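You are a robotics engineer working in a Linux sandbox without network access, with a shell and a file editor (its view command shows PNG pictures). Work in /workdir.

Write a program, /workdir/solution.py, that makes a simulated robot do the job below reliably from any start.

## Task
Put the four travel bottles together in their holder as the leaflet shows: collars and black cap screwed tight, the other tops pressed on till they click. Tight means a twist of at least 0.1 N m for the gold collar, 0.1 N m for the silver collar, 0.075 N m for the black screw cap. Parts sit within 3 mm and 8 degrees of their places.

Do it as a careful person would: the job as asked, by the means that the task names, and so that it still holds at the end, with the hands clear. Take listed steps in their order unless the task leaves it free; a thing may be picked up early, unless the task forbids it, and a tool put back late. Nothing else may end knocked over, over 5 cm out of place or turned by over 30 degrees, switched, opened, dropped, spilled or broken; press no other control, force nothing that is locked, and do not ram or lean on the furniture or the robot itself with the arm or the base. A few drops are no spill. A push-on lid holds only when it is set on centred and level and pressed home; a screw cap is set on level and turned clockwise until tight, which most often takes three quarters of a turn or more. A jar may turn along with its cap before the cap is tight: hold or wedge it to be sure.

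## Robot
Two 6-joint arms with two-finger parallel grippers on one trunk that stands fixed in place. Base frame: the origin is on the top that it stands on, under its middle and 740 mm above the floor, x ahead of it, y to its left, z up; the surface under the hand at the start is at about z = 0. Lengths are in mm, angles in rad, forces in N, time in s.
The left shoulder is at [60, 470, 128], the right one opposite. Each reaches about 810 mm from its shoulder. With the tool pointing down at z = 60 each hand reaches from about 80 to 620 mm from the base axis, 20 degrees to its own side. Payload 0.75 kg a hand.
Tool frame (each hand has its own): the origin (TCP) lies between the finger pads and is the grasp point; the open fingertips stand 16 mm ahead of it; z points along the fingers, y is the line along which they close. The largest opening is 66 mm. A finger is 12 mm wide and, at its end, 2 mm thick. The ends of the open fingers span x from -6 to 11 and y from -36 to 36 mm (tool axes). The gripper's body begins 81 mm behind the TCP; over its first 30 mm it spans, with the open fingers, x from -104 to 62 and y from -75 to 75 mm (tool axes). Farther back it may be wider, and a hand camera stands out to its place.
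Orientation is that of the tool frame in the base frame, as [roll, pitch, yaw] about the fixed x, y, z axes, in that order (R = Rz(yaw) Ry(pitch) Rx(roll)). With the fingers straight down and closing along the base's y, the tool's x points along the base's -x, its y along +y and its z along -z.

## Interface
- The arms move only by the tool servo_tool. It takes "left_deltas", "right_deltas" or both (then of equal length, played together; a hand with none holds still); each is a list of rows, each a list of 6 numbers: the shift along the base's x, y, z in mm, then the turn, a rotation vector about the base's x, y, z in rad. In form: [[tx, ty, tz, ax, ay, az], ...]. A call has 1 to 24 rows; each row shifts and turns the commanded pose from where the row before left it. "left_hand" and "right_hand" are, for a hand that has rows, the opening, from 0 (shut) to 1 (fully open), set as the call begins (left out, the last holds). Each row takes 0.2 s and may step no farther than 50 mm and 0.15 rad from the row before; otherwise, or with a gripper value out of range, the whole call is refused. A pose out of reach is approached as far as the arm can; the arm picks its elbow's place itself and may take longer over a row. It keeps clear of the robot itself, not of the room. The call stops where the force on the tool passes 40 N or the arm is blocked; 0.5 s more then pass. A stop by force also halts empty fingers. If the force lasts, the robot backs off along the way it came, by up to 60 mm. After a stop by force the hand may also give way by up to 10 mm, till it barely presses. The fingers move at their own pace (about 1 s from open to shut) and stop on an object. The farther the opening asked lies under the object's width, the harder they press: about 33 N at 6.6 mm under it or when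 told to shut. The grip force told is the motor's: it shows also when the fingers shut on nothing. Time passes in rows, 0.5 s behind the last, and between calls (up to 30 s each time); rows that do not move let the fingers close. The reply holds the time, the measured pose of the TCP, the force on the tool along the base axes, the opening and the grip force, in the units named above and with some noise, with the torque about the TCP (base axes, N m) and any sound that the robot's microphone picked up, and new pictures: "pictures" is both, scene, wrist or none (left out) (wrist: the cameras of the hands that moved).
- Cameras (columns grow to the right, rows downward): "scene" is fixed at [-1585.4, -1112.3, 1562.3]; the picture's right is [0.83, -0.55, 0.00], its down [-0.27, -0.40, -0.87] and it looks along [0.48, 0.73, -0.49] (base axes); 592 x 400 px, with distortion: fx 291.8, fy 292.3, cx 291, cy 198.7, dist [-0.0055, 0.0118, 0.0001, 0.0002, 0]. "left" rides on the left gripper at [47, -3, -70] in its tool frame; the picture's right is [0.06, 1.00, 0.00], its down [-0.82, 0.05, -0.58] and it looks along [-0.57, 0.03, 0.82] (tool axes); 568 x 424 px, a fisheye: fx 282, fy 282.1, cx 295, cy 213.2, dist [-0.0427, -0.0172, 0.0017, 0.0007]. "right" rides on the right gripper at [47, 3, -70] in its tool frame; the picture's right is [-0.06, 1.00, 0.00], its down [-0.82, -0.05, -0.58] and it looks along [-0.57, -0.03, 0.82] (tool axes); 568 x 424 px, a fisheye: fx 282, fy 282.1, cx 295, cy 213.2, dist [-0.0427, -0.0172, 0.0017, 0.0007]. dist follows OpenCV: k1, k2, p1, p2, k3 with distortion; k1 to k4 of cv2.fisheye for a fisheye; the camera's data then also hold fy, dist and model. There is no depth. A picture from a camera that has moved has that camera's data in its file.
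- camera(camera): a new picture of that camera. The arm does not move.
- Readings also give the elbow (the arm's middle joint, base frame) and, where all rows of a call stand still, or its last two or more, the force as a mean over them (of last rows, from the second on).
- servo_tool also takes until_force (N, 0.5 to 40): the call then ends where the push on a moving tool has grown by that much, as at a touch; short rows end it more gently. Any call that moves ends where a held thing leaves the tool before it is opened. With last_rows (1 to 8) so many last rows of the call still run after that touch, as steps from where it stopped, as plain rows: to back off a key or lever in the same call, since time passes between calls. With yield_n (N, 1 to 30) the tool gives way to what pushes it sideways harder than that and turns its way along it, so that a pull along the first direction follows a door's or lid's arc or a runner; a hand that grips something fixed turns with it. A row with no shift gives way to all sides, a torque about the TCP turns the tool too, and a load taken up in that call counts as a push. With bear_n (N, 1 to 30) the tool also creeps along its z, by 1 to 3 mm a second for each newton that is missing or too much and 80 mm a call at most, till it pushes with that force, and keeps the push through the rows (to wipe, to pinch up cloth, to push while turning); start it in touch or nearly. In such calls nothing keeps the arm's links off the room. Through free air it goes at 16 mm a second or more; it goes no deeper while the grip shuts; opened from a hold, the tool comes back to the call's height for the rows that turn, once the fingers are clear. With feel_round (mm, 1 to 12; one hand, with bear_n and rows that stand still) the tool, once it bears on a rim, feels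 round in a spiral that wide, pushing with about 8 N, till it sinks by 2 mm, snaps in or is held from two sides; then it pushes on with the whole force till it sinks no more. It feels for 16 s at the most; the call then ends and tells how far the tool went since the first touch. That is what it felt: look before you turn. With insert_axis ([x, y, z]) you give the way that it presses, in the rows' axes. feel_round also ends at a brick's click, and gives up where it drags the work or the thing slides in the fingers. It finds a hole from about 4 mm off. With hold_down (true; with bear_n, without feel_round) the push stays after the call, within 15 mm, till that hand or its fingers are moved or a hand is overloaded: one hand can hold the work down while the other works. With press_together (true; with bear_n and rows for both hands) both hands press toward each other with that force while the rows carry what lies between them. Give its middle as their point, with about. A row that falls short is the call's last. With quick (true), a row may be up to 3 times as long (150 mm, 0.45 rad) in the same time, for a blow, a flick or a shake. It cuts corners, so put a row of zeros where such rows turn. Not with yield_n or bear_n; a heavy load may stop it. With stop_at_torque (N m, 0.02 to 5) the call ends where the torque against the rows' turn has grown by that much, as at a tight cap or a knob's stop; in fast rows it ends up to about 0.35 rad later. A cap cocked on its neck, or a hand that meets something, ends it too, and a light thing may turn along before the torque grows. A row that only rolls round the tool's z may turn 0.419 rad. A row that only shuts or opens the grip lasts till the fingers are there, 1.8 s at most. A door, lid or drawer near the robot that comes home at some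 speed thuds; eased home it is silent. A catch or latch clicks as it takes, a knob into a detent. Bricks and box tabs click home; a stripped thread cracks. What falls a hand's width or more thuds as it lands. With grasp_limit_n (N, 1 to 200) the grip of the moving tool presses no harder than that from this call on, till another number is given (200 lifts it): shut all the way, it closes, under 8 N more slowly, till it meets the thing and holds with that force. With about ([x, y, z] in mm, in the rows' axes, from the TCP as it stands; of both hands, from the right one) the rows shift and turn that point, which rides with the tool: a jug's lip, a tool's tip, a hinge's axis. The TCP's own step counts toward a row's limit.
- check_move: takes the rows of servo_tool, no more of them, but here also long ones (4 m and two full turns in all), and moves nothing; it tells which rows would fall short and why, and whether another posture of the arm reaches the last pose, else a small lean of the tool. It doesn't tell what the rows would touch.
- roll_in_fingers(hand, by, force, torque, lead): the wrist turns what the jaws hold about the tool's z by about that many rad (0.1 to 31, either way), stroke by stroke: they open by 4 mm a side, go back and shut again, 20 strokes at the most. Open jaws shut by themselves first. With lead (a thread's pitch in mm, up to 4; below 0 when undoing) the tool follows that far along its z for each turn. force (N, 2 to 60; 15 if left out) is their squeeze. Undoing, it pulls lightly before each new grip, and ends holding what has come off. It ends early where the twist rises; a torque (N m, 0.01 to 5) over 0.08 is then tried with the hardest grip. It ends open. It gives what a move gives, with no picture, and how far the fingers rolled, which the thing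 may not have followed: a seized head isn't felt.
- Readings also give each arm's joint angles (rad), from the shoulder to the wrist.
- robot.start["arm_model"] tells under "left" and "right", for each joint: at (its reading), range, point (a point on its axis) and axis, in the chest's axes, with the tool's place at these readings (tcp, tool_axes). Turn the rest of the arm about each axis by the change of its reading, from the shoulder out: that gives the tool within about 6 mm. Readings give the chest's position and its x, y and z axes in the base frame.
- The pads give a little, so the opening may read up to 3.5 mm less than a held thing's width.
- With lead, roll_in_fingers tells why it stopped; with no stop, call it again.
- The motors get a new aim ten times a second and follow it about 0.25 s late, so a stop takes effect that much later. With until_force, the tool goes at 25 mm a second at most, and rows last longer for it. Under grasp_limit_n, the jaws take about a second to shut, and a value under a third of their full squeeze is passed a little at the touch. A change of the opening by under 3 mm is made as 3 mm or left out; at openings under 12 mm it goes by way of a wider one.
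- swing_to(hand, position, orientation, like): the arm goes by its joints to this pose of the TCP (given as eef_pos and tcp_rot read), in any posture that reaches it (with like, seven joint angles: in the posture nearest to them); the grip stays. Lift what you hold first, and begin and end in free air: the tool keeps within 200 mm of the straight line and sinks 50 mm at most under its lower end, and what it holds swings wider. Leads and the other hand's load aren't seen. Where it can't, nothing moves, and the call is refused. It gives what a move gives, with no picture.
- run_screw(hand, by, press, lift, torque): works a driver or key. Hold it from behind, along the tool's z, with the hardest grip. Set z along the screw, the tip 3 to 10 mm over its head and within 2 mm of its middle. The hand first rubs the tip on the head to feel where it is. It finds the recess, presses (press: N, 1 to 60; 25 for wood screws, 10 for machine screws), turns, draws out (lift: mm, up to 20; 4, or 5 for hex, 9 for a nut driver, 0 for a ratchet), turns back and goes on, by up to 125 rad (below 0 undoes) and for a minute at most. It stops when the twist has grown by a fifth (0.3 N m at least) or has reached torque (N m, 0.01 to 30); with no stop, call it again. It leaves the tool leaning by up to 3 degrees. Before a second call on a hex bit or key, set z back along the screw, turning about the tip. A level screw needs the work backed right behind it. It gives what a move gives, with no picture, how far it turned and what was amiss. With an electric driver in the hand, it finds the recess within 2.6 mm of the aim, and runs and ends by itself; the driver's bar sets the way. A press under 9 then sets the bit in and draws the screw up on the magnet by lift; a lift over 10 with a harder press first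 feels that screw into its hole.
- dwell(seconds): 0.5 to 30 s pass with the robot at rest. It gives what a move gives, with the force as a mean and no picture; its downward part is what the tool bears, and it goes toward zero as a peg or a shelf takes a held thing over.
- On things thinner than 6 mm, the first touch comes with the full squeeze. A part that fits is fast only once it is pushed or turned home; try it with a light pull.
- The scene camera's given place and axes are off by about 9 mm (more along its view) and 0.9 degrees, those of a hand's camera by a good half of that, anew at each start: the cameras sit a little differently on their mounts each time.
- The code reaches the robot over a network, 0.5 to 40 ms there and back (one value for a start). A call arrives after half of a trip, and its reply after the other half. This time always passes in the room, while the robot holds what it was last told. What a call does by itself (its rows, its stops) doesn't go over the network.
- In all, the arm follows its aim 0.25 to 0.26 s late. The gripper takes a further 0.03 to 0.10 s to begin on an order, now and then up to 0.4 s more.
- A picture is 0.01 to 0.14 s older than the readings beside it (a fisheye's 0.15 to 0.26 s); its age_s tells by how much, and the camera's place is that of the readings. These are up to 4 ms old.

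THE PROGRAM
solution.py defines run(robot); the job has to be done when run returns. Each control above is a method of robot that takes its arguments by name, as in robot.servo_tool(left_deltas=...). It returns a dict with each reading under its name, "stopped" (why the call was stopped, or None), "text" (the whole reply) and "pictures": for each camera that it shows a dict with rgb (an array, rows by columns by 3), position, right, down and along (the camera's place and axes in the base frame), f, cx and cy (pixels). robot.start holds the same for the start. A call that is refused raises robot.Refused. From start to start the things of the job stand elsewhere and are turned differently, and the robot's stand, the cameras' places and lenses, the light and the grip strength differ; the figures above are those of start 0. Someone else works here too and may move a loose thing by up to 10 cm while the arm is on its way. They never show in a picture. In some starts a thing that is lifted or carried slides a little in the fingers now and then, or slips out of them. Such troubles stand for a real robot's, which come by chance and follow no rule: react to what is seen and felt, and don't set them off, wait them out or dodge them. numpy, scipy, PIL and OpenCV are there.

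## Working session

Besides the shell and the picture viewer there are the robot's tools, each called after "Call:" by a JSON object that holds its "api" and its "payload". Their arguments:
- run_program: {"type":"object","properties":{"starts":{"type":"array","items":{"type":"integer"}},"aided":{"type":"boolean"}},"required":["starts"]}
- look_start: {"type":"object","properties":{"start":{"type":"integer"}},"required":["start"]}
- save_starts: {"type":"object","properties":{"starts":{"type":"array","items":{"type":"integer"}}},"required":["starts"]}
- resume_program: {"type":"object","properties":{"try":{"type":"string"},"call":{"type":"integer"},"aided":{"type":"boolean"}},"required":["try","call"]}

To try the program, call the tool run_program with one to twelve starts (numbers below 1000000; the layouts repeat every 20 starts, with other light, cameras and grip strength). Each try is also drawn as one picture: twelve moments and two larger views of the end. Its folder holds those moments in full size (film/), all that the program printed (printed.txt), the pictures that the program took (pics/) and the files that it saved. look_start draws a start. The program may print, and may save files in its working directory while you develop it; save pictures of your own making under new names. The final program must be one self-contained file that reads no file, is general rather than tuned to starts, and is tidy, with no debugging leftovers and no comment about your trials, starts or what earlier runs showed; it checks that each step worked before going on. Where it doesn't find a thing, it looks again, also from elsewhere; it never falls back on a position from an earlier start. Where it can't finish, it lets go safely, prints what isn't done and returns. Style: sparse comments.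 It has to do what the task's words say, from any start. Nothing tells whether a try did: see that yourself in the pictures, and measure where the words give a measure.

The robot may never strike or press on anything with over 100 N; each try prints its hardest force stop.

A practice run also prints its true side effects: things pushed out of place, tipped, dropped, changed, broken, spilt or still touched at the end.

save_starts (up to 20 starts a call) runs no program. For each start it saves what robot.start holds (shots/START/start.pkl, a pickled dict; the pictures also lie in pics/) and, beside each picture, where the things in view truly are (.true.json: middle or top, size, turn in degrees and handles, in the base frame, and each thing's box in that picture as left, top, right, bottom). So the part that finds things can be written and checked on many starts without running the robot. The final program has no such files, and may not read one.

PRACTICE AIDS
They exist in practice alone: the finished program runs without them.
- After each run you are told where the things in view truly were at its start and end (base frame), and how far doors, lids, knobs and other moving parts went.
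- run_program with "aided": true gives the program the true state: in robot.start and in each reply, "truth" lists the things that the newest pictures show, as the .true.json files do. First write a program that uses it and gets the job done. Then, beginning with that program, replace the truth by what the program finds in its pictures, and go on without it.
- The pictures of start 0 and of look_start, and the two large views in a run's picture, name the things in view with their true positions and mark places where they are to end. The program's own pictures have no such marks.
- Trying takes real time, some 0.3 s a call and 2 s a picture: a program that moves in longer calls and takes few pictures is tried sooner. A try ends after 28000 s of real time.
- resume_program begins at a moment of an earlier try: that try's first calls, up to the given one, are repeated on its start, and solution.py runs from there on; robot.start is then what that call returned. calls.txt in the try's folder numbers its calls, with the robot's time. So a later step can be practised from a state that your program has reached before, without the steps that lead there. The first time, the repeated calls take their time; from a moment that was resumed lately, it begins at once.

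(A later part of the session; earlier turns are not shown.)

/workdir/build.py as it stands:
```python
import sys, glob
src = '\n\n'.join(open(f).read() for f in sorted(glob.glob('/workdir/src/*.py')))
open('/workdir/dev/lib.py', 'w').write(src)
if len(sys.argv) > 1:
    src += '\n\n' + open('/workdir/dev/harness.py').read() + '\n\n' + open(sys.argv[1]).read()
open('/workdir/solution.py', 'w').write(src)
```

```bash
cd /workdir && wc -l src/*.py dev/*.py build.py && cat src/a_geo.py src/b_shapes.py src/b_things.py
```

```text
   154 src/a_geo.py
   105 src/b_shapes.py
    56 src/b_things.py
   200 src/c_view.py
   200 src/d_scene.py
    86 src/d_search.py
   160 src/d_sight.py
   133 src/e_arm.py
    61 src/f_room.py
   128 src/g_hand.py
    63 src/h_desk.py
   201 src/i_job.py
    66 dev/ba.py
    36 dev/ex.py
     1 dev/fake.py
   120 dev/geo.py
    63 dev/harness.py
    87 dev/hold0.py
    23 dev/hold1.py
    31 dev/kin1.py
    46 dev/kin2.py
    11 dev/kin3.py
  1569 dev/lib.py
    45 dev/m_exp1.py
    52 dev/m_exp2.py
    14 dev/m_inspect.py
    15 dev/m_stair.py
    13 dev/m_survey.py
    16 dev/plot.py
   110 dev/rp.py
    44 dev/sheet.py
    12 dev/show.py
     6 build.py
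  3927 total
import math

import cv2
import numpy as np
from scipy.spatial import ConvexHull
from scipy.spatial.transform import Rotation

# ---------------------------------------------------------------- geometry and arm kinematics

HANDS = ('left', 'right')
SIDE = {'left': -1., 'right': 1.}
OTHER = {'left': 'right', 'right': 'left'}
UP = np.array([0., 0., 1.])
DEG = math.pi / 180
UPPER_ARM, FOREARM, WRIST = (60., 300.), 300., 199.7
JOINT_MIN = np.array([-1.2, -1.1, .36, -2.3, .15, -2.95])
JOINT_MAX = np.array([2.6, 1.17, 2.95, 2.3, 2.13, 2.95])
STROKE = 66.


def rot(w):
    return cv2.Rodrigues(np.asarray(w, float))[0]


def rotvec(R):
    return Rotation.from_matrix(R).as_rotvec()


def norm(v):
    return np.sqrt((np.asarray(v) ** 2).sum(-1))


def unit(v):
    return np.asarray(v, float) / np.maximum(norm(v), 1e-12)[..., None]


def cross(a, b):
    a, b = np.asarray(a), np.asarray(b)
    return a[..., [1, 2, 0]] * b[..., [2, 0, 1]] - a[..., [2, 0, 1]] * b[..., [1, 2, 0]]


def ramp(x, zero, one):
    return np.clip((x - zero) / (one - zero), 0, 1)


def ry(a):
    c, s = math.cos(a), math.sin(a)
    return np.array([[c, 0, s], [0, 1., 0], [-s, 0, c]])


def rz(a):
    c, s = math.cos(a), math.sin(a)
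    return np.array([[c, -s, 0], [s, c, 0], [0, 0, 1.]])


def pose(R=np.eye(3), p=(0, 0, 0)):
    T = np.eye(4)
    T[:3, :3], T[:3, 3] = R, p
    return T


def inv(T):
    return pose(T[:3, :3].T, -T[:3, :3].T @ T[:3, 3])


def apply(T, P):
    return np.asarray(P) @ T[:3, :3].T + T[:3, 3]


def shifted(T, d):
    return pose(T[:3, :3], T[:3, 3] + d)


def nudged(T, twist):
    return pose(rot(twist[3:6]) @ T[:3, :3], T[:3, 3] + twist[:3])


def twist_to(T, goal):
    return np.r_[goal[:3, 3] - T[:3, 3], rotvec(goal[:3, :3] @ T[:3, :3].T)]


def carry_over(lever):
    """Maps a twist about one point to the same twist about the point `lever` away."""
    A = np.eye(6)
    A[:3, 3:] = cross(np.eye(3), lever).T
    return A


def turn_onto(a, b):
    c = cross(a, b)
    return rot(unit(c) * math.atan2(norm(c), a @ b))


def tool_axes(heading, tilt):
    """Fingers down, leaning forward along `heading` by `tilt`; the camera is behind them."""
    return rz(heading) @ ry(math.pi - tilt)


def shoulder(h):
    return np.array([60., -470. * SIDE[h], 128.])


def chain(h, q):
    """Tool pose, and a point and the axis of each joint."""
    s, base = SIDE[h], shoulder(h)
    R1 = rz(s * q[0])
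    elbow = base + R1 @ ry(q[1]) @ np.array([UPPER_ARM[0], 0, UPPER_ARM[1]])
    R3 = R1 @ ry(q[1] + q[2])
    wrist = elbow + FOREARM * R3[:, 2]
    R4 = R3 @ rz(s * q[3])
    R = R4 @ ry(q[4]) @ rz(s * q[5])
    points = np.array([base, base, elbow, wrist, wrist, wrist])
    axes = np.array([s * UP, R1[:, 1], R1[:, 1], s * R3[:, 2], R4[:, 1], s * R[:, 2]])
    return pose(R, wrist + WRIST * R[:, 2]), points, axes


def fk(h, q):
    return chain(h, q)[0]


def jacobian(h, q):
    T, points, axes = chain(h, q)
    return np.r_[cross(axes, T[:3, 3] - points).T, axes.T]


def ik(h, T):
    s, a, b = SIDE[h], math.hypot(*UPPER_ARM), FOREARM
    x, y, z = T[:3, 3] - WRIST * T[:3, 2] - shoulder(h)
    d = math.sqrt(x * x + y * y + z * z)
    if not 60 < d < a + b:
        return None
    azimuth = math.atan2(y, x)
    upper = math.atan2(math.hypot(x, y), z) - math.acos((a * a + d * d - b * b) / (2 * a * d))
    fore = upper + math.pi - math.acos((a * a + b * b - d * d) / (2 * a * b))
    lift = upper - math.atan2(*UPPER_ARM)
    M = (rz(azimuth) @ ry(fore)).T @ T[:3, :3]
    return np.array([s * azimuth, lift, fore - lift, s * math.atan2(M[1, 2], M[0, 2]),
                     math.acos(min(1, max(-1, M[2, 2]))), s * math.atan2(M[2, 1], -M[2, 0])])


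def slack(q):
    """Distance to the nearest joint limit; negative where the posture is not allowed."""
    return -1. if q is None else min((q - JOINT_MIN).min(), (JOINT_MAX - q).min())


def gravity_load(h, q):
    T, points, axes = chain(h, q)
    masses = ((.8, .35 * points[1] + .65 * points[2], 2), (.35, .6 * points[2] + .4 * points[3], 3),
              (.4, .2 * points[2] + .8 * points[3], 4), (.7, points[3] + 85 * T[:3, 2] - 8 * T[:3, 0], 6))
    torque = np.zeros(6)
    for mass, centre, n in masses:
        arm = (centre - points[:n]) / 1000
        torque[:n] += 9.81 * mass * (axes[:n, 1] * arm[:, 0] - axes[:n, 0] * arm[:, 1])
    return torque
# ---------------------------------------------------------------- shapes

# Colours relative to the table's grey: hue and its spread (degrees), saturation range, brightness range.
LOOKS = {
    'blue': (227, 22, .25, 2, .12, 9), 'green': (132, 35, .25, 2, .10, 9), 'orange': (22, 7, .54, 2, .25, 9),
    'magenta': (342, 12, .45, 2, .25, 9), 'red': (4, 10, .48, 2, .25, 9), 'gold': (52, 11, .25, 2, .15, 9),
    'pink': (348, 18, .25, 2, .35, 9), 'wood': (35, 10, .25, .72, .30, 9), 'black': (0, 999, -1, .35, -1, .72),
    'white': (0, 999, -1, .22, .62, 9), 'silver': (0, 999, -1, .30, .12, 9)}
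LOOK_NAMES = list(LOOKS)
LOOK_TABLE = np.array(list(LOOKS.values()), np.float32)
OUTLINE, CREASE, FOOT, RIM = range(4)


def edge_points(a, b, n1, n2, kind, look, slop):
    """Rows of: point, tangent, the two face normals, length, kind of edge, look, and how far off it may lie."""
    length = norm(b - a)
    n = max(1, round(length / 1.5))
    rest = np.r_[(b - a) / length, n1, n2, length / n, kind, LOOK_NAMES.index(look), slop]
    return np.c_[a + np.outer((np.arange(n) + .5) / n, b - a), np.tile(rest, (n, 1))]


class Solid:
    """A convex piece. Without a look it only hides and obstructs."""

    def __init__(self, points, look=None, slop=.1):
        points = np.array(points, float)
        hull = ConvexHull(points)
        self.planes = np.unique(hull.equations.round(4), axis=0)
        self.corners = points[hull.vertices]
        self.centre = (points.min(0) + points.max(0)) / 2
        self.radius = norm(points - self.centre).max()
        self.edges = []
        normals = hull.equations[:, :3]
        for i, k in np.argwhere(hull.neighbors > np.arange(len(normals))[:, None]) if look else ():
            n1, n2 = sorted((normals[i], normals[hull.neighbors[i, k]]), key=lambda n: -n[2])
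            if n1 @ n2 < .9999:
                a, b = points[np.delete(hull.simplices[i], k)]
                kind = OUTLINE if look != 'wood' else CREASE if n1[2] > .9 else FOOT
                self.edges.append(edge_points(a, b, n1, n2, kind, look, slop + .3 * (kind == FOOT)))


class Shape:
    def __init__(self, *solids, rims=()):
        self.solids = solids
        self.edges = np.vstack([np.zeros((0, 16))] + [e for s in solids for e in s.edges] + list(rims))
        self.corners = np.vstack([s.corners for s in solids])
        self.low, self.high = self.corners.min(0), self.corners.max(0)
        self.centre = (self.low + self.high) / 2
        self.radius = norm(self.corners - self.centre).max()

    def distance(self, points):
        return np.min([(points @ s.planes[:, :3].T + s.planes[:, 3]).max(1) for s in self.solids], 0)


def ring(z, half, corner=None, n=24):
    corner = half if corner is None else corner
    angle = (np.arange(n) + .5) * 2 * math.pi / n
    around = np.c_[np.cos(angle), np.sin(angle)]
    return np.c_[np.sign(around) * (half - corner) + around * corner * 1.004, np.full(n, z)]


def turned(look, *rings, n=24, slop=.2):
    return Solid(np.vstack([ring(*r, n=n) for r in rings]), look, slop)


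def box(x, y, z, look=None):
    return Solid([(a, b, c) for a in x for b in y for c in z], look)


def opening(points, normal, look, slop=.3):
    points = np.array(points, float)
    return np.vstack([edge_points(a, b, normal, points.mean(0) - (a + b) / 2, RIM, look, slop)
                      for a, b in zip(points, np.roll(points, 1, 0))])


def square(y, half, z):
    return [(-half, y - half, z), (half, y - half, z), (half, y + half, z), (-half, y + half, z)]


def bottle(look, half, corner, shoulder_z, neck_z, top, neck, height):
    return Shape(turned(look, (0, half - .8, corner - .5), (1, half, corner), (shoulder_z, half, corner),
                        (neck_z, top, corner)),
                 turned(look, (neck_z, neck), (height - 1, neck), (height, neck - .7)))


def finger(side):
    frame = [(-1, 0, 16), (8.8, 0, 16), (-1, 1.5, 16), (8.8, 1.8, 16), (-26, 6.8, -52), (-26, 27, -52), (-21, 24, -36),
             (26, 6.8, -51), (26, 27, -51), (19, 24, -35), (-23, 7.4, -58), (24, 7.4, -58), (-23, 27, -58), (24, 27, -58)]
    return Shape(Solid(np.array(frame) * [1, side, 1]), box((-18.5, 18.5), (7.4 * side, 27.5 * side), (-82, -55)))


# Finger edges that the hand's own camera sees against the background: both ends, and the way out of the finger.
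JAW_EDGES = np.array([
    [-1.1, -.06, 15.6, -24.06, 6.34, -47.37, -1, 0, 0], [0, -.07, 15.92, 7.5, -.02, 16.02, 0, -1, 1],
    [8.85, 1.97, 15.6, 17.01, 20.2, -25.61, 1, 1, 0], [-18.08, 7.61, -56.62, -18.69, 7.87, -61.58, -1, 0, 0],
    [6.02, 7.43, -55.71, 14.02, 7.49, -55.7, 0, 0, 1], [10.74, 4.55, -42.96, 15.1, 7.09, -48.26, -1, 0, -1]])


def open_jaws(edges):
    rims = []
    for side in (1, -1):
        for a, b, outward in edges.reshape(-1, 3, 3) * [1, side, 1]:
            apart = np.array([0, side * STROKE / 2, 0])
            rims.append(edge_points(a + apart, b + apart, np.array([1, -side, -1]), outward, RIM, 'black', 0))
    return Shape(box((-1, 1), (-1, 1), (-91, -89)), rims=rims)
FINGERS = {side: finger(side) for side in (1, -1)}
JAWS = open_jaws(JAW_EDGES)
WRIST_PARTS = Shape(box((-30, 45), (-75, 75), (-112, -80)), box((-104, 62), (-28, 28), (-150, -81)),
                    box((-35, 35), (-35, 35), (-215, -112)), box((30, 66), (-22, 22), (-90, -64)))

POCKETS = {'spray bottle': (90, 19), 'dropper bottle': (25, 16), 'roller bottle': (-33, 13),
           'dabber bottle': (-90, 17)}
HOLES = {'spray pump': 67.5, 'pipette': 22.5, 'glass stopper': -67.5}


def holder_shape(hx=32, hy=125, top=26, pockets=POCKETS.values()):
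    return Shape(box((-hx, hx), (-hy, hy), (0, top), 'wood'),
                 *[box((-11, 11), (s * hy, s * (hy + 22)), (0, 3)) for s in (1, -1)],
                 rims=[opening(square(y, half, top - 1.4), UP, 'wood', .7) for y, half in pockets])


def rack_shape(hx=16, hy=99, top=70, beam=20, post=8, foot=4.3, fx=24.9, hole=4.6):
    return Shape(box((-hx, hx), (-hy, hy), (top - beam, top), 'wood'), box((-fx, fx), (-hy, hy), (0, foot), 'wood'),
                 *[box((-hx, hx), (s * (hy - post), s * hy), (foot, top - beam), 'wood') for s in (1, -1)],
                 *[box((-11, 11), (s * hy, s * (hy + 22)), (0, 3)) for s in (1, -1)],
                 rims=[opening(ring(top, hole) + [0, -22.5, 0], UP, 'wood')])


HOLDER, RACK = holder_shape(), rack_shape()
LEAFLET = Shape(Solid([(x, y, z) for y in (-210, 210) for x, z in ((0, 0), (193, 265), (193, 0))]))

# Plan views for the search: height, look, and rectangles (x, y, half x, half y, weight).
PLANS = {
    'holder': (26, 'wood', [(0, 0, 42, 135, -.5), (0, 0, 32, 125, 1)] + [(0, y, a, a, -1.5) for y, a in POCKETS.values()]),
    'rack': (70, 'wood', [(0, 0, 28, 110, -.6), (0, 0, 16, 99, 1)]),
    'leaflet': (0, 'white', [(-5, 0, 25, 235, -1), (10, 0, 10, 210, 1.5)])}

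SHAPES = {
    'spray bottle': bottle('blue', 18, 5.8, 55.8, 60, 15.2, 9.6, 74),
    'dropper bottle': bottle('green', 15, 4.8, 49.7, 54, 12.2, 8.1, 68),
    'roller bottle': bottle('orange', 12, 3.8, 55.7, 60, 9.2, 7.1, 74),
    'dabber bottle': bottle('magenta', 16, 5.2, 35.7, 40, 13.2, 8.1, 54),
    'blue cap': Shape(turned('blue', (0, 16.85), (45.5, 16.85), (46.1, 16.2)), rims=[opening(ring(0, 14), -UP, 'blue')]),
    'gold collar': Shape(turned('gold', (0, 16.5), (1.8, 16.5)), turned('gold', (1.8, 13.6), (12.8, 13.6), (14.3, 12.5)),
                         rims=[opening(ring(14.3, 6.45), UP, 'gold', .15)]),
    'red bulb': Shape(turned('red', (0, 8.2), (21, 9), (26, 8.7), (30.5, 7.3), (33.3, 4)),
                      rims=[opening(ring(0, 4.3), -UP, 'red')]),
    'black screw cap': Shape(turned('black', (0, 11), (29.2, 11), (30, 10.2)), rims=[opening(ring(0, 7.7), -UP, 'silver')]),
    'silver collar': Shape(turned('silver', (0, 12), (12.8, 12), (14.3, 11.2), slop=.3),
                           rims=[opening(ring(14.3, 4.6), UP, 'silver', .15)]),
    'spray head': Shape(turned('black', (0, 7), (13.3, 7), (13.9, 6.4))),
    'roller ball': Shape(turned('white', (0, 3.2), (1, 3.9), (8, 3.9), slop=.3),
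                         turned('white', (8, 6.9), (16, 6.9), (19.7, 5.2), slop=.3),
                         turned('silver', (19.7, 4), (22, 2.8), (23, 1), slop=.5)),
    'spray pump': Shape(turned('white', (0, 1.55), (54, 1.55), n=12), turned(None, (54, 4), (61.5, 4)),
                        turned('white', (61.5, 9), (63, 9)), turned('white', (63, 6.05), (76.4, 6.05)),
                        turned('white', (76.4, 2), (85.3, 2), n=12)),
    'pipette': Shape(turned('white', (0, 1), (8, 3.4), (57.5, 3.4), n=12), turned('white', (57.5, 7.5), (59, 7.5)),
                     turned('white', (59, 4.1), (72.7, 4.1), (73.4, 3.4))),
    'glass stopper': Shape(turned('pink', (0, 1.5), (34, 1.5), n=12), turned(None, (34, 4), (42, 4)),
                           turned('pink', (42, 7), (46.6, 8.7), (59, 8.6), (72.2, 2.1)))}
```

```bash
cd /workdir && cat src/c_view.py src/d_scene.py
```

```text
# ---------------------------------------------------------------- pictures

class Lens:
    def __init__(self, picture):
        self.f = np.array([picture['f'], picture['fy']], np.float32)
        self.c = np.array([picture['cx'], picture['cy']], np.float32)
        self.k = [float(k) for k in picture['dist']]
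        self.size = np.array(picture['rgb'].shape[1::-1])

    def bend(self, angle):
        t2, k = np.minimum(angle, 1.2) ** 2, self.k
        return angle * (1 + t2 * (k[0] + t2 * (k[1] + t2 * (k[2] + t2 * k[3]))))

    def project(self, P):
        r = np.hypot(P[..., 0], P[..., 1]) + 1e-9
        return P[..., :2] * (self.bend(np.arctan2(r, P[..., 2])) / r)[..., None] * self.f + self.c

    def rays(self, step):
        flat = (np.dstack(np.meshgrid(*[np.arange(0, n + step, step) for n in self.size])) - self.c) / self.f
        angles = np.linspace(0, 1.6, 300)
        angle = np.interp(norm(flat), self.bend(angles), angles)[..., None]
        return np.dstack([unit(flat) * np.sin(angle), np.cos(angle)])

    def shows(self, uv, margin=4):
        return ((uv > margin) & (uv < self.size - 1 - margin)).all(-1) & (norm(uv - self.c) < .96 * self.f[0] - margin)


def sample(image, uv, how=cv2.INTER_LINEAR):
    uv = uv.astype(np.float32)
    return cv2.remap(image, uv[..., 0], uv[..., 1], how)


def likeness(hsv, look):
    """0 to 1: how well colours suit a look (a row of LOOK_TABLE, or one row for each row of colours)."""
    hue, spread, s_low, s_high, v_low, v_high = np.asarray(look, np.float32).T[..., None]
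    h, s, v = hsv[..., 0], hsv[..., 1], hsv[..., 2]
    off = abs((h + 25 * (s - .3) * (hue == LOOKS['gold'][0]) - hue + 180) % 360 - 180)
    worst = np.minimum.reduce([(spread - off) / 6, (s - s_low) / .12, (s_high - s) / .12,
                               (v - v_low) / .12, (v_high - v) / .12])
    return np.clip(worst + .5, 0, 1)


def to_hsv(colours):
    return cv2.cvtColor(np.maximum(colours, 0).astype(np.float32), cv2.COLOR_RGB2HSV)


class View:
    """A hand camera's picture with the readings of its moment."""

    def __init__(self, picture, h, joints, openings):
        self.rgb, self.lens, self.h, self.joints, self.openings = picture['rgb'], Lens(picture), h, joints, openings
        self.grey = np.full(3, 160, np.float32)

    def balance(self, camera, fallback):
        x, y = np.meshgrid(np.arange(90., 480, 8), np.arange(-500., 500, 8))
        P = apply(inv(camera), np.dstack([x, y, 0 * x]))
        uv = self.lens.project(P)
        colours, seen = sample(self.rgb, uv).astype(np.float32), self.lens.shows(uv, 30)
        level = colours.max(2)
        seen &= (level > 85) & (colours.min(2) > .8 * level)
        if seen.sum() < 40:
            self.grey = fallback
            return
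        colours, weight = colours[seen], norm(P[seen]) ** -3
        order = np.argsort(colours.sum(1))
        middle = colours[order[np.searchsorted(np.cumsum(weight[order]), weight.sum() / 2)]].sum()
        self.grey = np.median(colours[abs(colours.sum(1) / middle - 1) < .08], 0)

    def image(self):
        return cv2.GaussianBlur(self.rgb.astype(np.float32), (0, 0), .6) / self.grey


def crossings(shape, T, points, margin):
    """For sight lines to `points` (camera frame): the share of the way at which each enters the shape."""
    eye, rays = -T[:3, 3] @ T[:3, :3], points @ T[:3, :3]
    entry, directions = np.full(len(points), np.inf), unit(rays)
    for solid in shape.solids:
        to_centre = solid.centre - eye
        near = np.nonzero(to_centre @ to_centre - (directions @ to_centre) ** 2 < (solid.radius + 2 * margin) ** 2)[0]
        if len(near):
            rate = rays[near] @ solid.planes[:, :3].T + 1e-12
            t = (margin - solid.planes[:, :3] @ eye - solid.planes[:, 3]) / rate
            first, last = np.where(rate < 0, t, -np.inf).max(1), np.where(rate > 0, t, np.inf).min(1)
            entry[near] = np.minimum(entry[near], np.where((first < last) & (first > 0), first, np.inf))
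    return entry


def outline(lens, shape, T, others, held=False):
    """The shape's visible edge points: pixel, normal in the picture, its rate with the pose, row in shape.edges.

    Of a held part, edges against the dark fingers are left out.
    """
    E = shape.edges
    toward = unit(-T[:3, 3] @ T[:3, :3] - E[:, :3])
    f1, f2, kind = (E[:, 6:9] * toward).sum(1), (E[:, 9:12] * toward).sum(1), E[:, 13]
    inner = np.where(kind == RIM, f1 > .25, (kind == CREASE) & (f1 > .1) & (f2 > 0))
    broad = np.maximum(f1, f2) > np.where(kind == FOOT, .35, 0)
    rows = np.nonzero(inner | (kind != RIM) & (f1 * f2 < 0) & broad)[0]
    P = apply(T, E[rows, :3])
    across = cross(E[rows, 3:6], toward[rows])
    pixels = E[rows, 12] * norm(across) * lens.f[0] / norm(P) * lens.shows(lens.project(P))
    tally = np.cumsum(pixels) // max(1.5, pixels.sum() / 260)
    keep = np.diff(tally, prepend=0) > 0
    rows, P, across = rows[keep], P[keep], unit(across[keep])
    E, inner = E[rows], inner[rows]
    outward = E[:, 9:12] + E[:, 6:9] * np.where(E[:, 13] == RIM, 0, np.where(inner, -1, 1))[:, None]
    across = (across * np.sign((across * outward).sum(1))[:, None]) @ T[:3, :3].T
    keep = crossings(shape, T, P + .3 * across * ~inner[:, None], 0) > np.where(inner, 1 - 4 / norm(P), 9)
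    for other, place in others:
        keep &= crossings(other, place, P, .8) > (1.5 if held and other in FINGERS.values() else 1 - 1.5 / norm(P))
    P, across, rows = P[keep], across[keep], rows[keep]
    uv = lens.project(P)
    along = unit(lens.project(P + .1 * E[keep, 3:6] @ T[:3, :3].T) - uv)
    normal = along[:, ::-1] * [1, -1]
    scale = ((lens.project(P + .1 * across) - uv) * normal).sum(1) * 10
    rate = across * abs(scale)[:, None]
    return uv, normal * np.sign(scale)[:, None], np.c_[rate, cross(P - T[:3, 3], rate)], rows, inner[keep]


def probe(image, uv, normal, looks, inner, reach):
    """The likeliest edges along each normal: offsets and weights, and how well the colour inside suits."""
    steps = np.arange(-reach - 2, reach + 2.1, .5)
    line = sample(image, uv[:, None] + steps[:, None] * normal[:, None], cv2.INTER_CUBIC)
    hsv = to_hsv(line)
    like = likeness(hsv, LOOK_TABLE[looks])
    slope = norm(line[:, 5:-3] - line[:, 3:-5])
    ratio = (hsv[:, :-8, 2] + .02) / (hsv[:, 8:, 2] + .02)
    names = np.array(LOOK_NAMES)[looks][:, None]
    differs = np.maximum((1 - like[:, 8:]) * (names != 'black'), np.select(
        [names == 'black', inner[:, None] | (names == 'wood'), names == 'silver', names == 'white'],
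        [ramp(ratio, .85, .62), ramp(ratio, 1.04, 1.14), .8 + 0 * ratio, ramp(ratio, .6, 1.15)], 0))
    weight = like[:, :-8] * differs * slope / (slope + .06) * ramp(slope, .015, .04)
    weight *= .4 + .6 * slope / (slope.max(1, keepdims=True) + 1e-6)
    weight[:, 1:-1] *= (slope[:, 1:-1] >= slope[:, :-2]) & (slope[:, 1:-1] > slope[:, 2:])
    i, j = np.arange(len(uv))[:, None], np.argsort(-weight[:, 1:-1], axis=1)[:, :4] + 1
    before, peak, after = slope[i, j - 1], slope[i, j], slope[i, j + 1]
    offset = steps[j + 4] + np.clip(.25 * (before - after) / np.minimum(before - 2 * peak + after, -1e-6), -.5, .5)
    return offset, weight[i, j], like[:, len(steps) // 2 - 4]


def likeliest(offset, weight, J, S):
    """The pose step with most edges behind it, out of a grid along the least known directions; and the grid's pitch."""
    values, vectors = np.linalg.eigh(S)
    root = vectors * np.sqrt(np.maximum(values, 0))
    _, sizes, directions = np.linalg.svd(J @ root / len(J) ** .5, full_matrices=False)
    axes = [np.linspace(-3, 3, n) if n > 1 else [0] for n in np.minimum(2 * (2 * sizes[:3]).astype(int) + 1, (19, 15, 7))]
    grid = np.stack(np.meshgrid(*axes), -1).reshape(-1, 3)
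    steps, few = grid @ directions[:3] @ root.T, slice(None, None, 1 + len(J) // 70)
    pitch = max(1., sizes[0] / 4, sizes[1] / 3, sizes[2] / 1.5, sizes[3])
    miss = (offset[few] - (steps @ J[few].T)[..., None]) / pitch
    support = (np.sqrt(weight[few]) / (1 + miss ** 2 / 2) ** 2).max(2).mean(1)
    return steps[np.argmax(support - .006 * (grid ** 2).sum(1))], pitch


class Fit:
    """A shape's pose in the camera frame, drawn onto the edges in the picture from a guess with covariance S.

    Besides the pose it allows for blur that widens the outline, and for a small shift and stretch of the picture.
    """

    def __init__(self, lens, image, shape, guess, S, others, held=False):
        self.quality, self.count, self.T = 0., 0, guess
        prior = np.diag(np.r_[np.zeros(6), .35, .25, .25, .002] ** 2)
        prior[:6, :6] = S
        z, blur = np.zeros(10), None
        for _ in range(6):
            self.T, at = nudged(guess, z), np.r_[z[:6], np.zeros(4)]
            uv, normal, J, rows, inner = outline(lens, shape, self.T, others, held)
            if len(uv) < 12:
                return
            first = blur is None
            if first:
                blur = float(np.clip(np.sqrt(np.percentile((J @ S * J).sum(1), 90)), 1.6, 12))
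            slop = np.hypot(.45, shape.edges[rows, 15] * norm(J[:, :3]))
            J = np.c_[J, ~inner, normal, ((uv - lens.c) * normal).sum(1)]
            looks = shape.edges[rows, 14].astype(int)
            if held:
                looks[looks == LOOK_NAMES.index('white')] = LOOK_NAMES.index('silver')
            offset, weight, inside = probe(image, uv, normal, looks, inner, math.ceil(2.5 * blur + 2))
            if first:
                z[:6], pitch = likeliest(offset, weight, J[:, :6], S)
                blur = min(blur, 1.6 * pitch)
            for sigma in np.hypot(np.outer([1, .8, .6, .45], blur), slop):
                miss = (offset - (J @ (z - at))[:, None]) / sigma[:, None]
                w = weight / (1 + miss ** 2 / 6) ** 3.5
                total = w.sum(1)
                target = (w * offset).sum(1) / (total + 1e-9)
                trust = total / (total + .1) * min(1, 100 / len(uv)) / sigma ** 2
                A, b = (J.T * trust) @ J, J.T @ (trust * target)
                z = prior @ np.linalg.solve(np.eye(10) + A @ prior, b + A @ at)
            if blur <= .8 and abs(J[:, :6] @ (z - at)[:6]).max() < .7:
                break
            blur = max(.8, .45 * blur)
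        gain = A[:6, 6:] @ np.linalg.inv(A[6:, 6:] + np.linalg.inv(prior[6:, 6:]))
        self.information, self.pull = A[:6, :6] - gain @ A[6:, :6], b[:6] - gain @ b[6:]
        miss = (offset - (J @ (z - at))[:, None]) / np.hypot(slop, .9)[:, None]
        self.found, self.count = (ramp(weight, .03, .2) * np.exp(-.5 * miss ** 2)).max(1), len(uv)
        self.quality, self.filled = self.found.mean(), inside.mean()
        self.surprise = float(z[:6] @ np.linalg.solve(S + 1e-8 * np.eye(6), z[:6]))
        self.uv, self.normal, self.offset, self.rows = uv, normal, target, rows
# ---------------------------------------------------------------- where things and hands truly are

# For each arm: joint zeros, joint flex under load, base pose, camera mount, and what the model leaves out.
ZERO, FLEX, BASE, MOUNT, REST = slice(0, 6), slice(6, 10), slice(10, 16), slice(16, 22), slice(22, 28)
ARM_SIGMA = np.r_[np.array([1.5, 1.2, 1.2, 4, 1.5, 2.5, .4, .8, 1, 1]) * DEG, 3, 3, 2, [.4 * DEG] * 3,
                  5, 5, 5, [.9 * DEG] * 3, .7, .7, .7, [.2 * DEG] * 3]


def spread(shift, turn):
    """Covariance of a pose from its deviations in mm and degrees."""
    return np.diag(np.r_[np.broadcast_to(shift, 3), np.broadcast_to(turn, 3) * DEG] ** 2)


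def both(R):
    return np.kron(np.eye(2), R)


class Body:
    """T is the pose on the table, or in the tool's frame while a hand holds it; None while it is lost."""

    def __init__(self, name, shape):
        self.name, self.shape, self.T, self.hand, self.at = name, shape, None, None, None


class Scene:
    """One Kalman filter over both arms' errors and all bodies' poses."""

    def __init__(self, link, bodies):
        self.link, self.bodies = link, bodies
        self.at = {h: slice(28 * i, 28 * i + 28) for i, h in enumerate(HANDS)}
        for i, body in enumerate(bodies):
            body.at = slice(56 + 6 * i, 62 + 6 * i)
        self.x = np.zeros(56)
        self.P = np.diag(np.r_[ARM_SIGMA, ARM_SIGMA, np.zeros(6 * len(bodies))] ** 2)
        self.seen_from = {h: link.joints(h) for h in HANDS}
        self.mounts, self.grey = {}, {h: np.full(3, 160, np.float32) for h in HANDS}
        self.jaws = {h: Body('jaws', JAWS) for h in HANDS}
        for h in HANDS:
            picture, reply = link.reply['pictures'][h], link.reply
            u, _, vt = np.linalg.svd(np.array([picture['right'], picture['down'], picture['along']]).T)
            tool = pose(Rotation.from_euler('xyz', reply[h + '_tcp_rot']).as_matrix(), reply[h + '_eef_pos'])
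            self.mounts[h] = inv(tool) @ pose(u @ vt, picture['position'])
            self.jaws[h].T, self.jaws[h].hand = np.eye(4), h

    def kept(self, h, q):
        moved = norm(q - self.seen_from[h])
        return math.exp(-(moved + .03 * (moved > 0)) / .4)

    def tool(self, h, q=None):
        """The true tool pose at these joint readings, and its rate with the state."""
        q = self.link.joints(h) if q is None else q
        x, load, kept = self.x[self.at[h]], gravity_load(h, q)[1:5], self.kept(h, q)
        true = q + x[ZERO] + np.r_[0, x[FLEX] * load, 0]
        T, rates = shifted(fk(h, true), -shoulder(h)), jacobian(h, true)
        J = np.zeros((6, len(self.P)))
        J[:, self.at[h]] = np.c_[rates, rates[:, 1:5] * load, carry_over(T[:3, 3]), np.zeros((6, 6)), kept * np.eye(6)]
        return nudged(pose(rot(x[BASE][3:]), shoulder(h) + x[BASE][:3]) @ T, kept * x[REST]), J

    def joints_for(self, h, goal):
        """The readings at which the true tool stands at `goal`; None if out of reach."""
        x = self.x[self.at[h]]
        goal = shifted(inv(pose(rot(x[BASE][3:]), shoulder(h) + x[BASE][:3])) @ goal, shoulder(h))
        q = ik(h, goal)
        for _ in range(2):
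            if q is None:
                return None
            true = ik(h, nudged(goal, -self.kept(h, q) * x[REST]))
            q = None if true is None else true - x[ZERO] - np.r_[0, x[FLEX] * gravity_load(h, q)[1:5], 0]
        return q if slack(q) > 0 else None

    def riding(self, h, q, T, at):
        tool, J = self.tool(h, q)
        J = carry_over(tool[:3, :3] @ T[:3, 3]) @ J
        if at:
            J[:, at] += both(tool[:3, :3])
        return tool @ T, J

    def mount(self, h):
        return nudged(self.mounts[h], self.x[self.at[h]][MOUNT])

    def camera(self, view):
        first = self.at[view.h].start + MOUNT.start
        return self.riding(view.h, view.joints[view.h], self.mount(view.h), slice(first, first + 6))

    def placed(self, body, view=None):
        if body.hand:
            return self.riding(body.hand, view and view.joints[body.hand], body.T, body.at)
        J = np.zeros((6, len(self.P)))
        J[:, body.at] = np.eye(6)
        return body.T, J

    def relative(self, view, body):
        (C, JC), (T, JT) = self.camera(view), self.placed(body, view)
        return inv(C) @ T, both(C[:3, :3].T) @ (JT - carry_over(T[:3, 3] - C[:3, 3]) @ JC)

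    def put(self, body, T, noise, J=None, hand=None):
        """Gives the body a new pose whose error is J times the state's error, plus noise."""
        J = np.zeros((6, len(self.P))) if J is None else J
        rows = J @ self.P
        own = rows @ J.T + noise
        self.P[body.at], self.P[:, body.at] = rows, rows.T
        self.P[body.at, body.at] = own
        body.T, body.hand = T, hand

    def put_on(self, body, parent, T, noise):
        J = carry_over(parent.T[:3, :3] @ T[:3, 3]) @ self.placed(parent)[1]
        self.put(body, parent.T @ T, noise, J)

    def put_in_hand(self, body, h, noise):
        self.arrive(h, self.link.joints(h))
        (tool, JH), (T, JT) = self.tool(h), self.placed(body)
        J = both(tool[:3, :3].T) @ (JT - carry_over(T[:3, 3] - tool[:3, 3]) @ JH)
        self.put(body, inv(tool) @ T, noise, J, h)

    def let_go(self, body, noise):
        self.arrive(body.hand, self.link.joints(body.hand))
        T, J = self.placed(body)
        self.put(body, T, noise, J)

    def know(self, body, H, miss, sigma):
        """Takes in that H times a twist of the body's pose should be `miss`."""
        PH = self.P[:, body.at] @ H.T
        gain = PH @ np.linalg.inv(H @ PH[body.at] + np.diag(np.square(sigma)))
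        self.move_by(gain @ miss)
        self.P = self.P - gain @ PH.T

    def loosen(self, body, noise):
        self.P[body.at, body.at] += noise

    def arrive(self, h, q):
        kept, first = self.kept(h, q), self.at[h].start + REST.start
        rest = slice(first, first + 6)
        self.x[rest] *= kept
        self.P[rest] *= kept
        self.P[:, rest] *= kept
        self.P[rest, rest] += np.diag((1 - kept ** 2) * ARM_SIGMA[REST] ** 2)
        self.seen_from[h] = q

    def view(self, h, picture):
        view = View(picture, h, {k: self.link.joints(k) for k in HANDS}, {k: self.link.opening(k) for k in HANDS})
        view.balance(self.camera(view)[0], self.grey[h])
        self.grey[h] = view.grey
        return view

    def hands_in(self, view):
        for h in HANDS:
            tool = self.tool(h, view.joints[h])[0]
            for side, shape in FINGERS.items():
                yield shape, tool @ pose(p=(0, side * view.openings[h] / 2, 0))
            if h != view.h:
                yield WRIST_PARTS, tool

    def others(self, view, body=None):
        """Everything else that can be in the way of the view, in the camera's frame."""
        into = inv(self.camera(view)[0])
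        shapes = [(b.shape, self.placed(b, view)[0]) for b in self.bodies if b is not body and b.T is not None]
        return [(shape, into @ T) for shape, T in shapes + list(self.hands_in(view))]

    def fit(self, view, image, body, noise=0.):
        self.arrive(view.h, view.joints[view.h])
        T, H = self.relative(view, body)
        into = both(T[:3, :3] @ body.T[:3, :3].T)
        S = H @ self.P @ H.T + into @ (noise + np.zeros((6, 6))) @ into.T
        others = [] if body.shape is JAWS else self.others(view, body)
        return Fit(view.lens, image, body.shape, T, S, others, body.hand == view.h)

    def move_by(self, step):
        self.x = self.x + step[:56]
        for body in self.bodies:
            if body.T is not None and step[body.at].any():
                body.T = nudged(body.T, step[body.at])

    def mismatch(self, view, body, fit):
        """Chi-square of a fit against the scene as it stands."""
        T, H = self.relative(view, body)
        A, pull = fit.information, fit.pull - fit.information @ twist_to(fit.T, T)
        return pull @ np.linalg.solve(A + A @ H @ self.P @ H.T @ A + np.linalg.inv(spread(3, 10)), pull)

    def absorb(self, view, body, fit):
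        self.arrive(view.h, view.joints[view.h])
        total = np.zeros(len(self.P))
        for _ in range(4):
            T, H = self.relative(view, body)
            PH = self.P @ H.T
            gain = PH @ np.linalg.inv(np.eye(6) + fit.information @ H @ PH)
            step = gain @ (fit.pull - fit.information @ (twist_to(fit.T, T) - H @ total)) - total
            total += step
            self.move_by(step)
            if norm((H @ step)[3:]) < .01:
                break
        self.P = self.P - gain @ fit.information @ PH.T
        self.P = (self.P + self.P.T) / 2

    def memo(self):
        return self.x.copy(), self.P.copy(), dict(self.seen_from), [(b.T, b.hand) for b in self.bodies]

    def restore(self, memo):
        self.x, self.P, self.seen_from = memo[0].copy(), memo[1].copy(), dict(memo[2])
        for body, (T, hand) in zip(self.bodies, memo[3]):
            body.T, body.hand = T, hand
```

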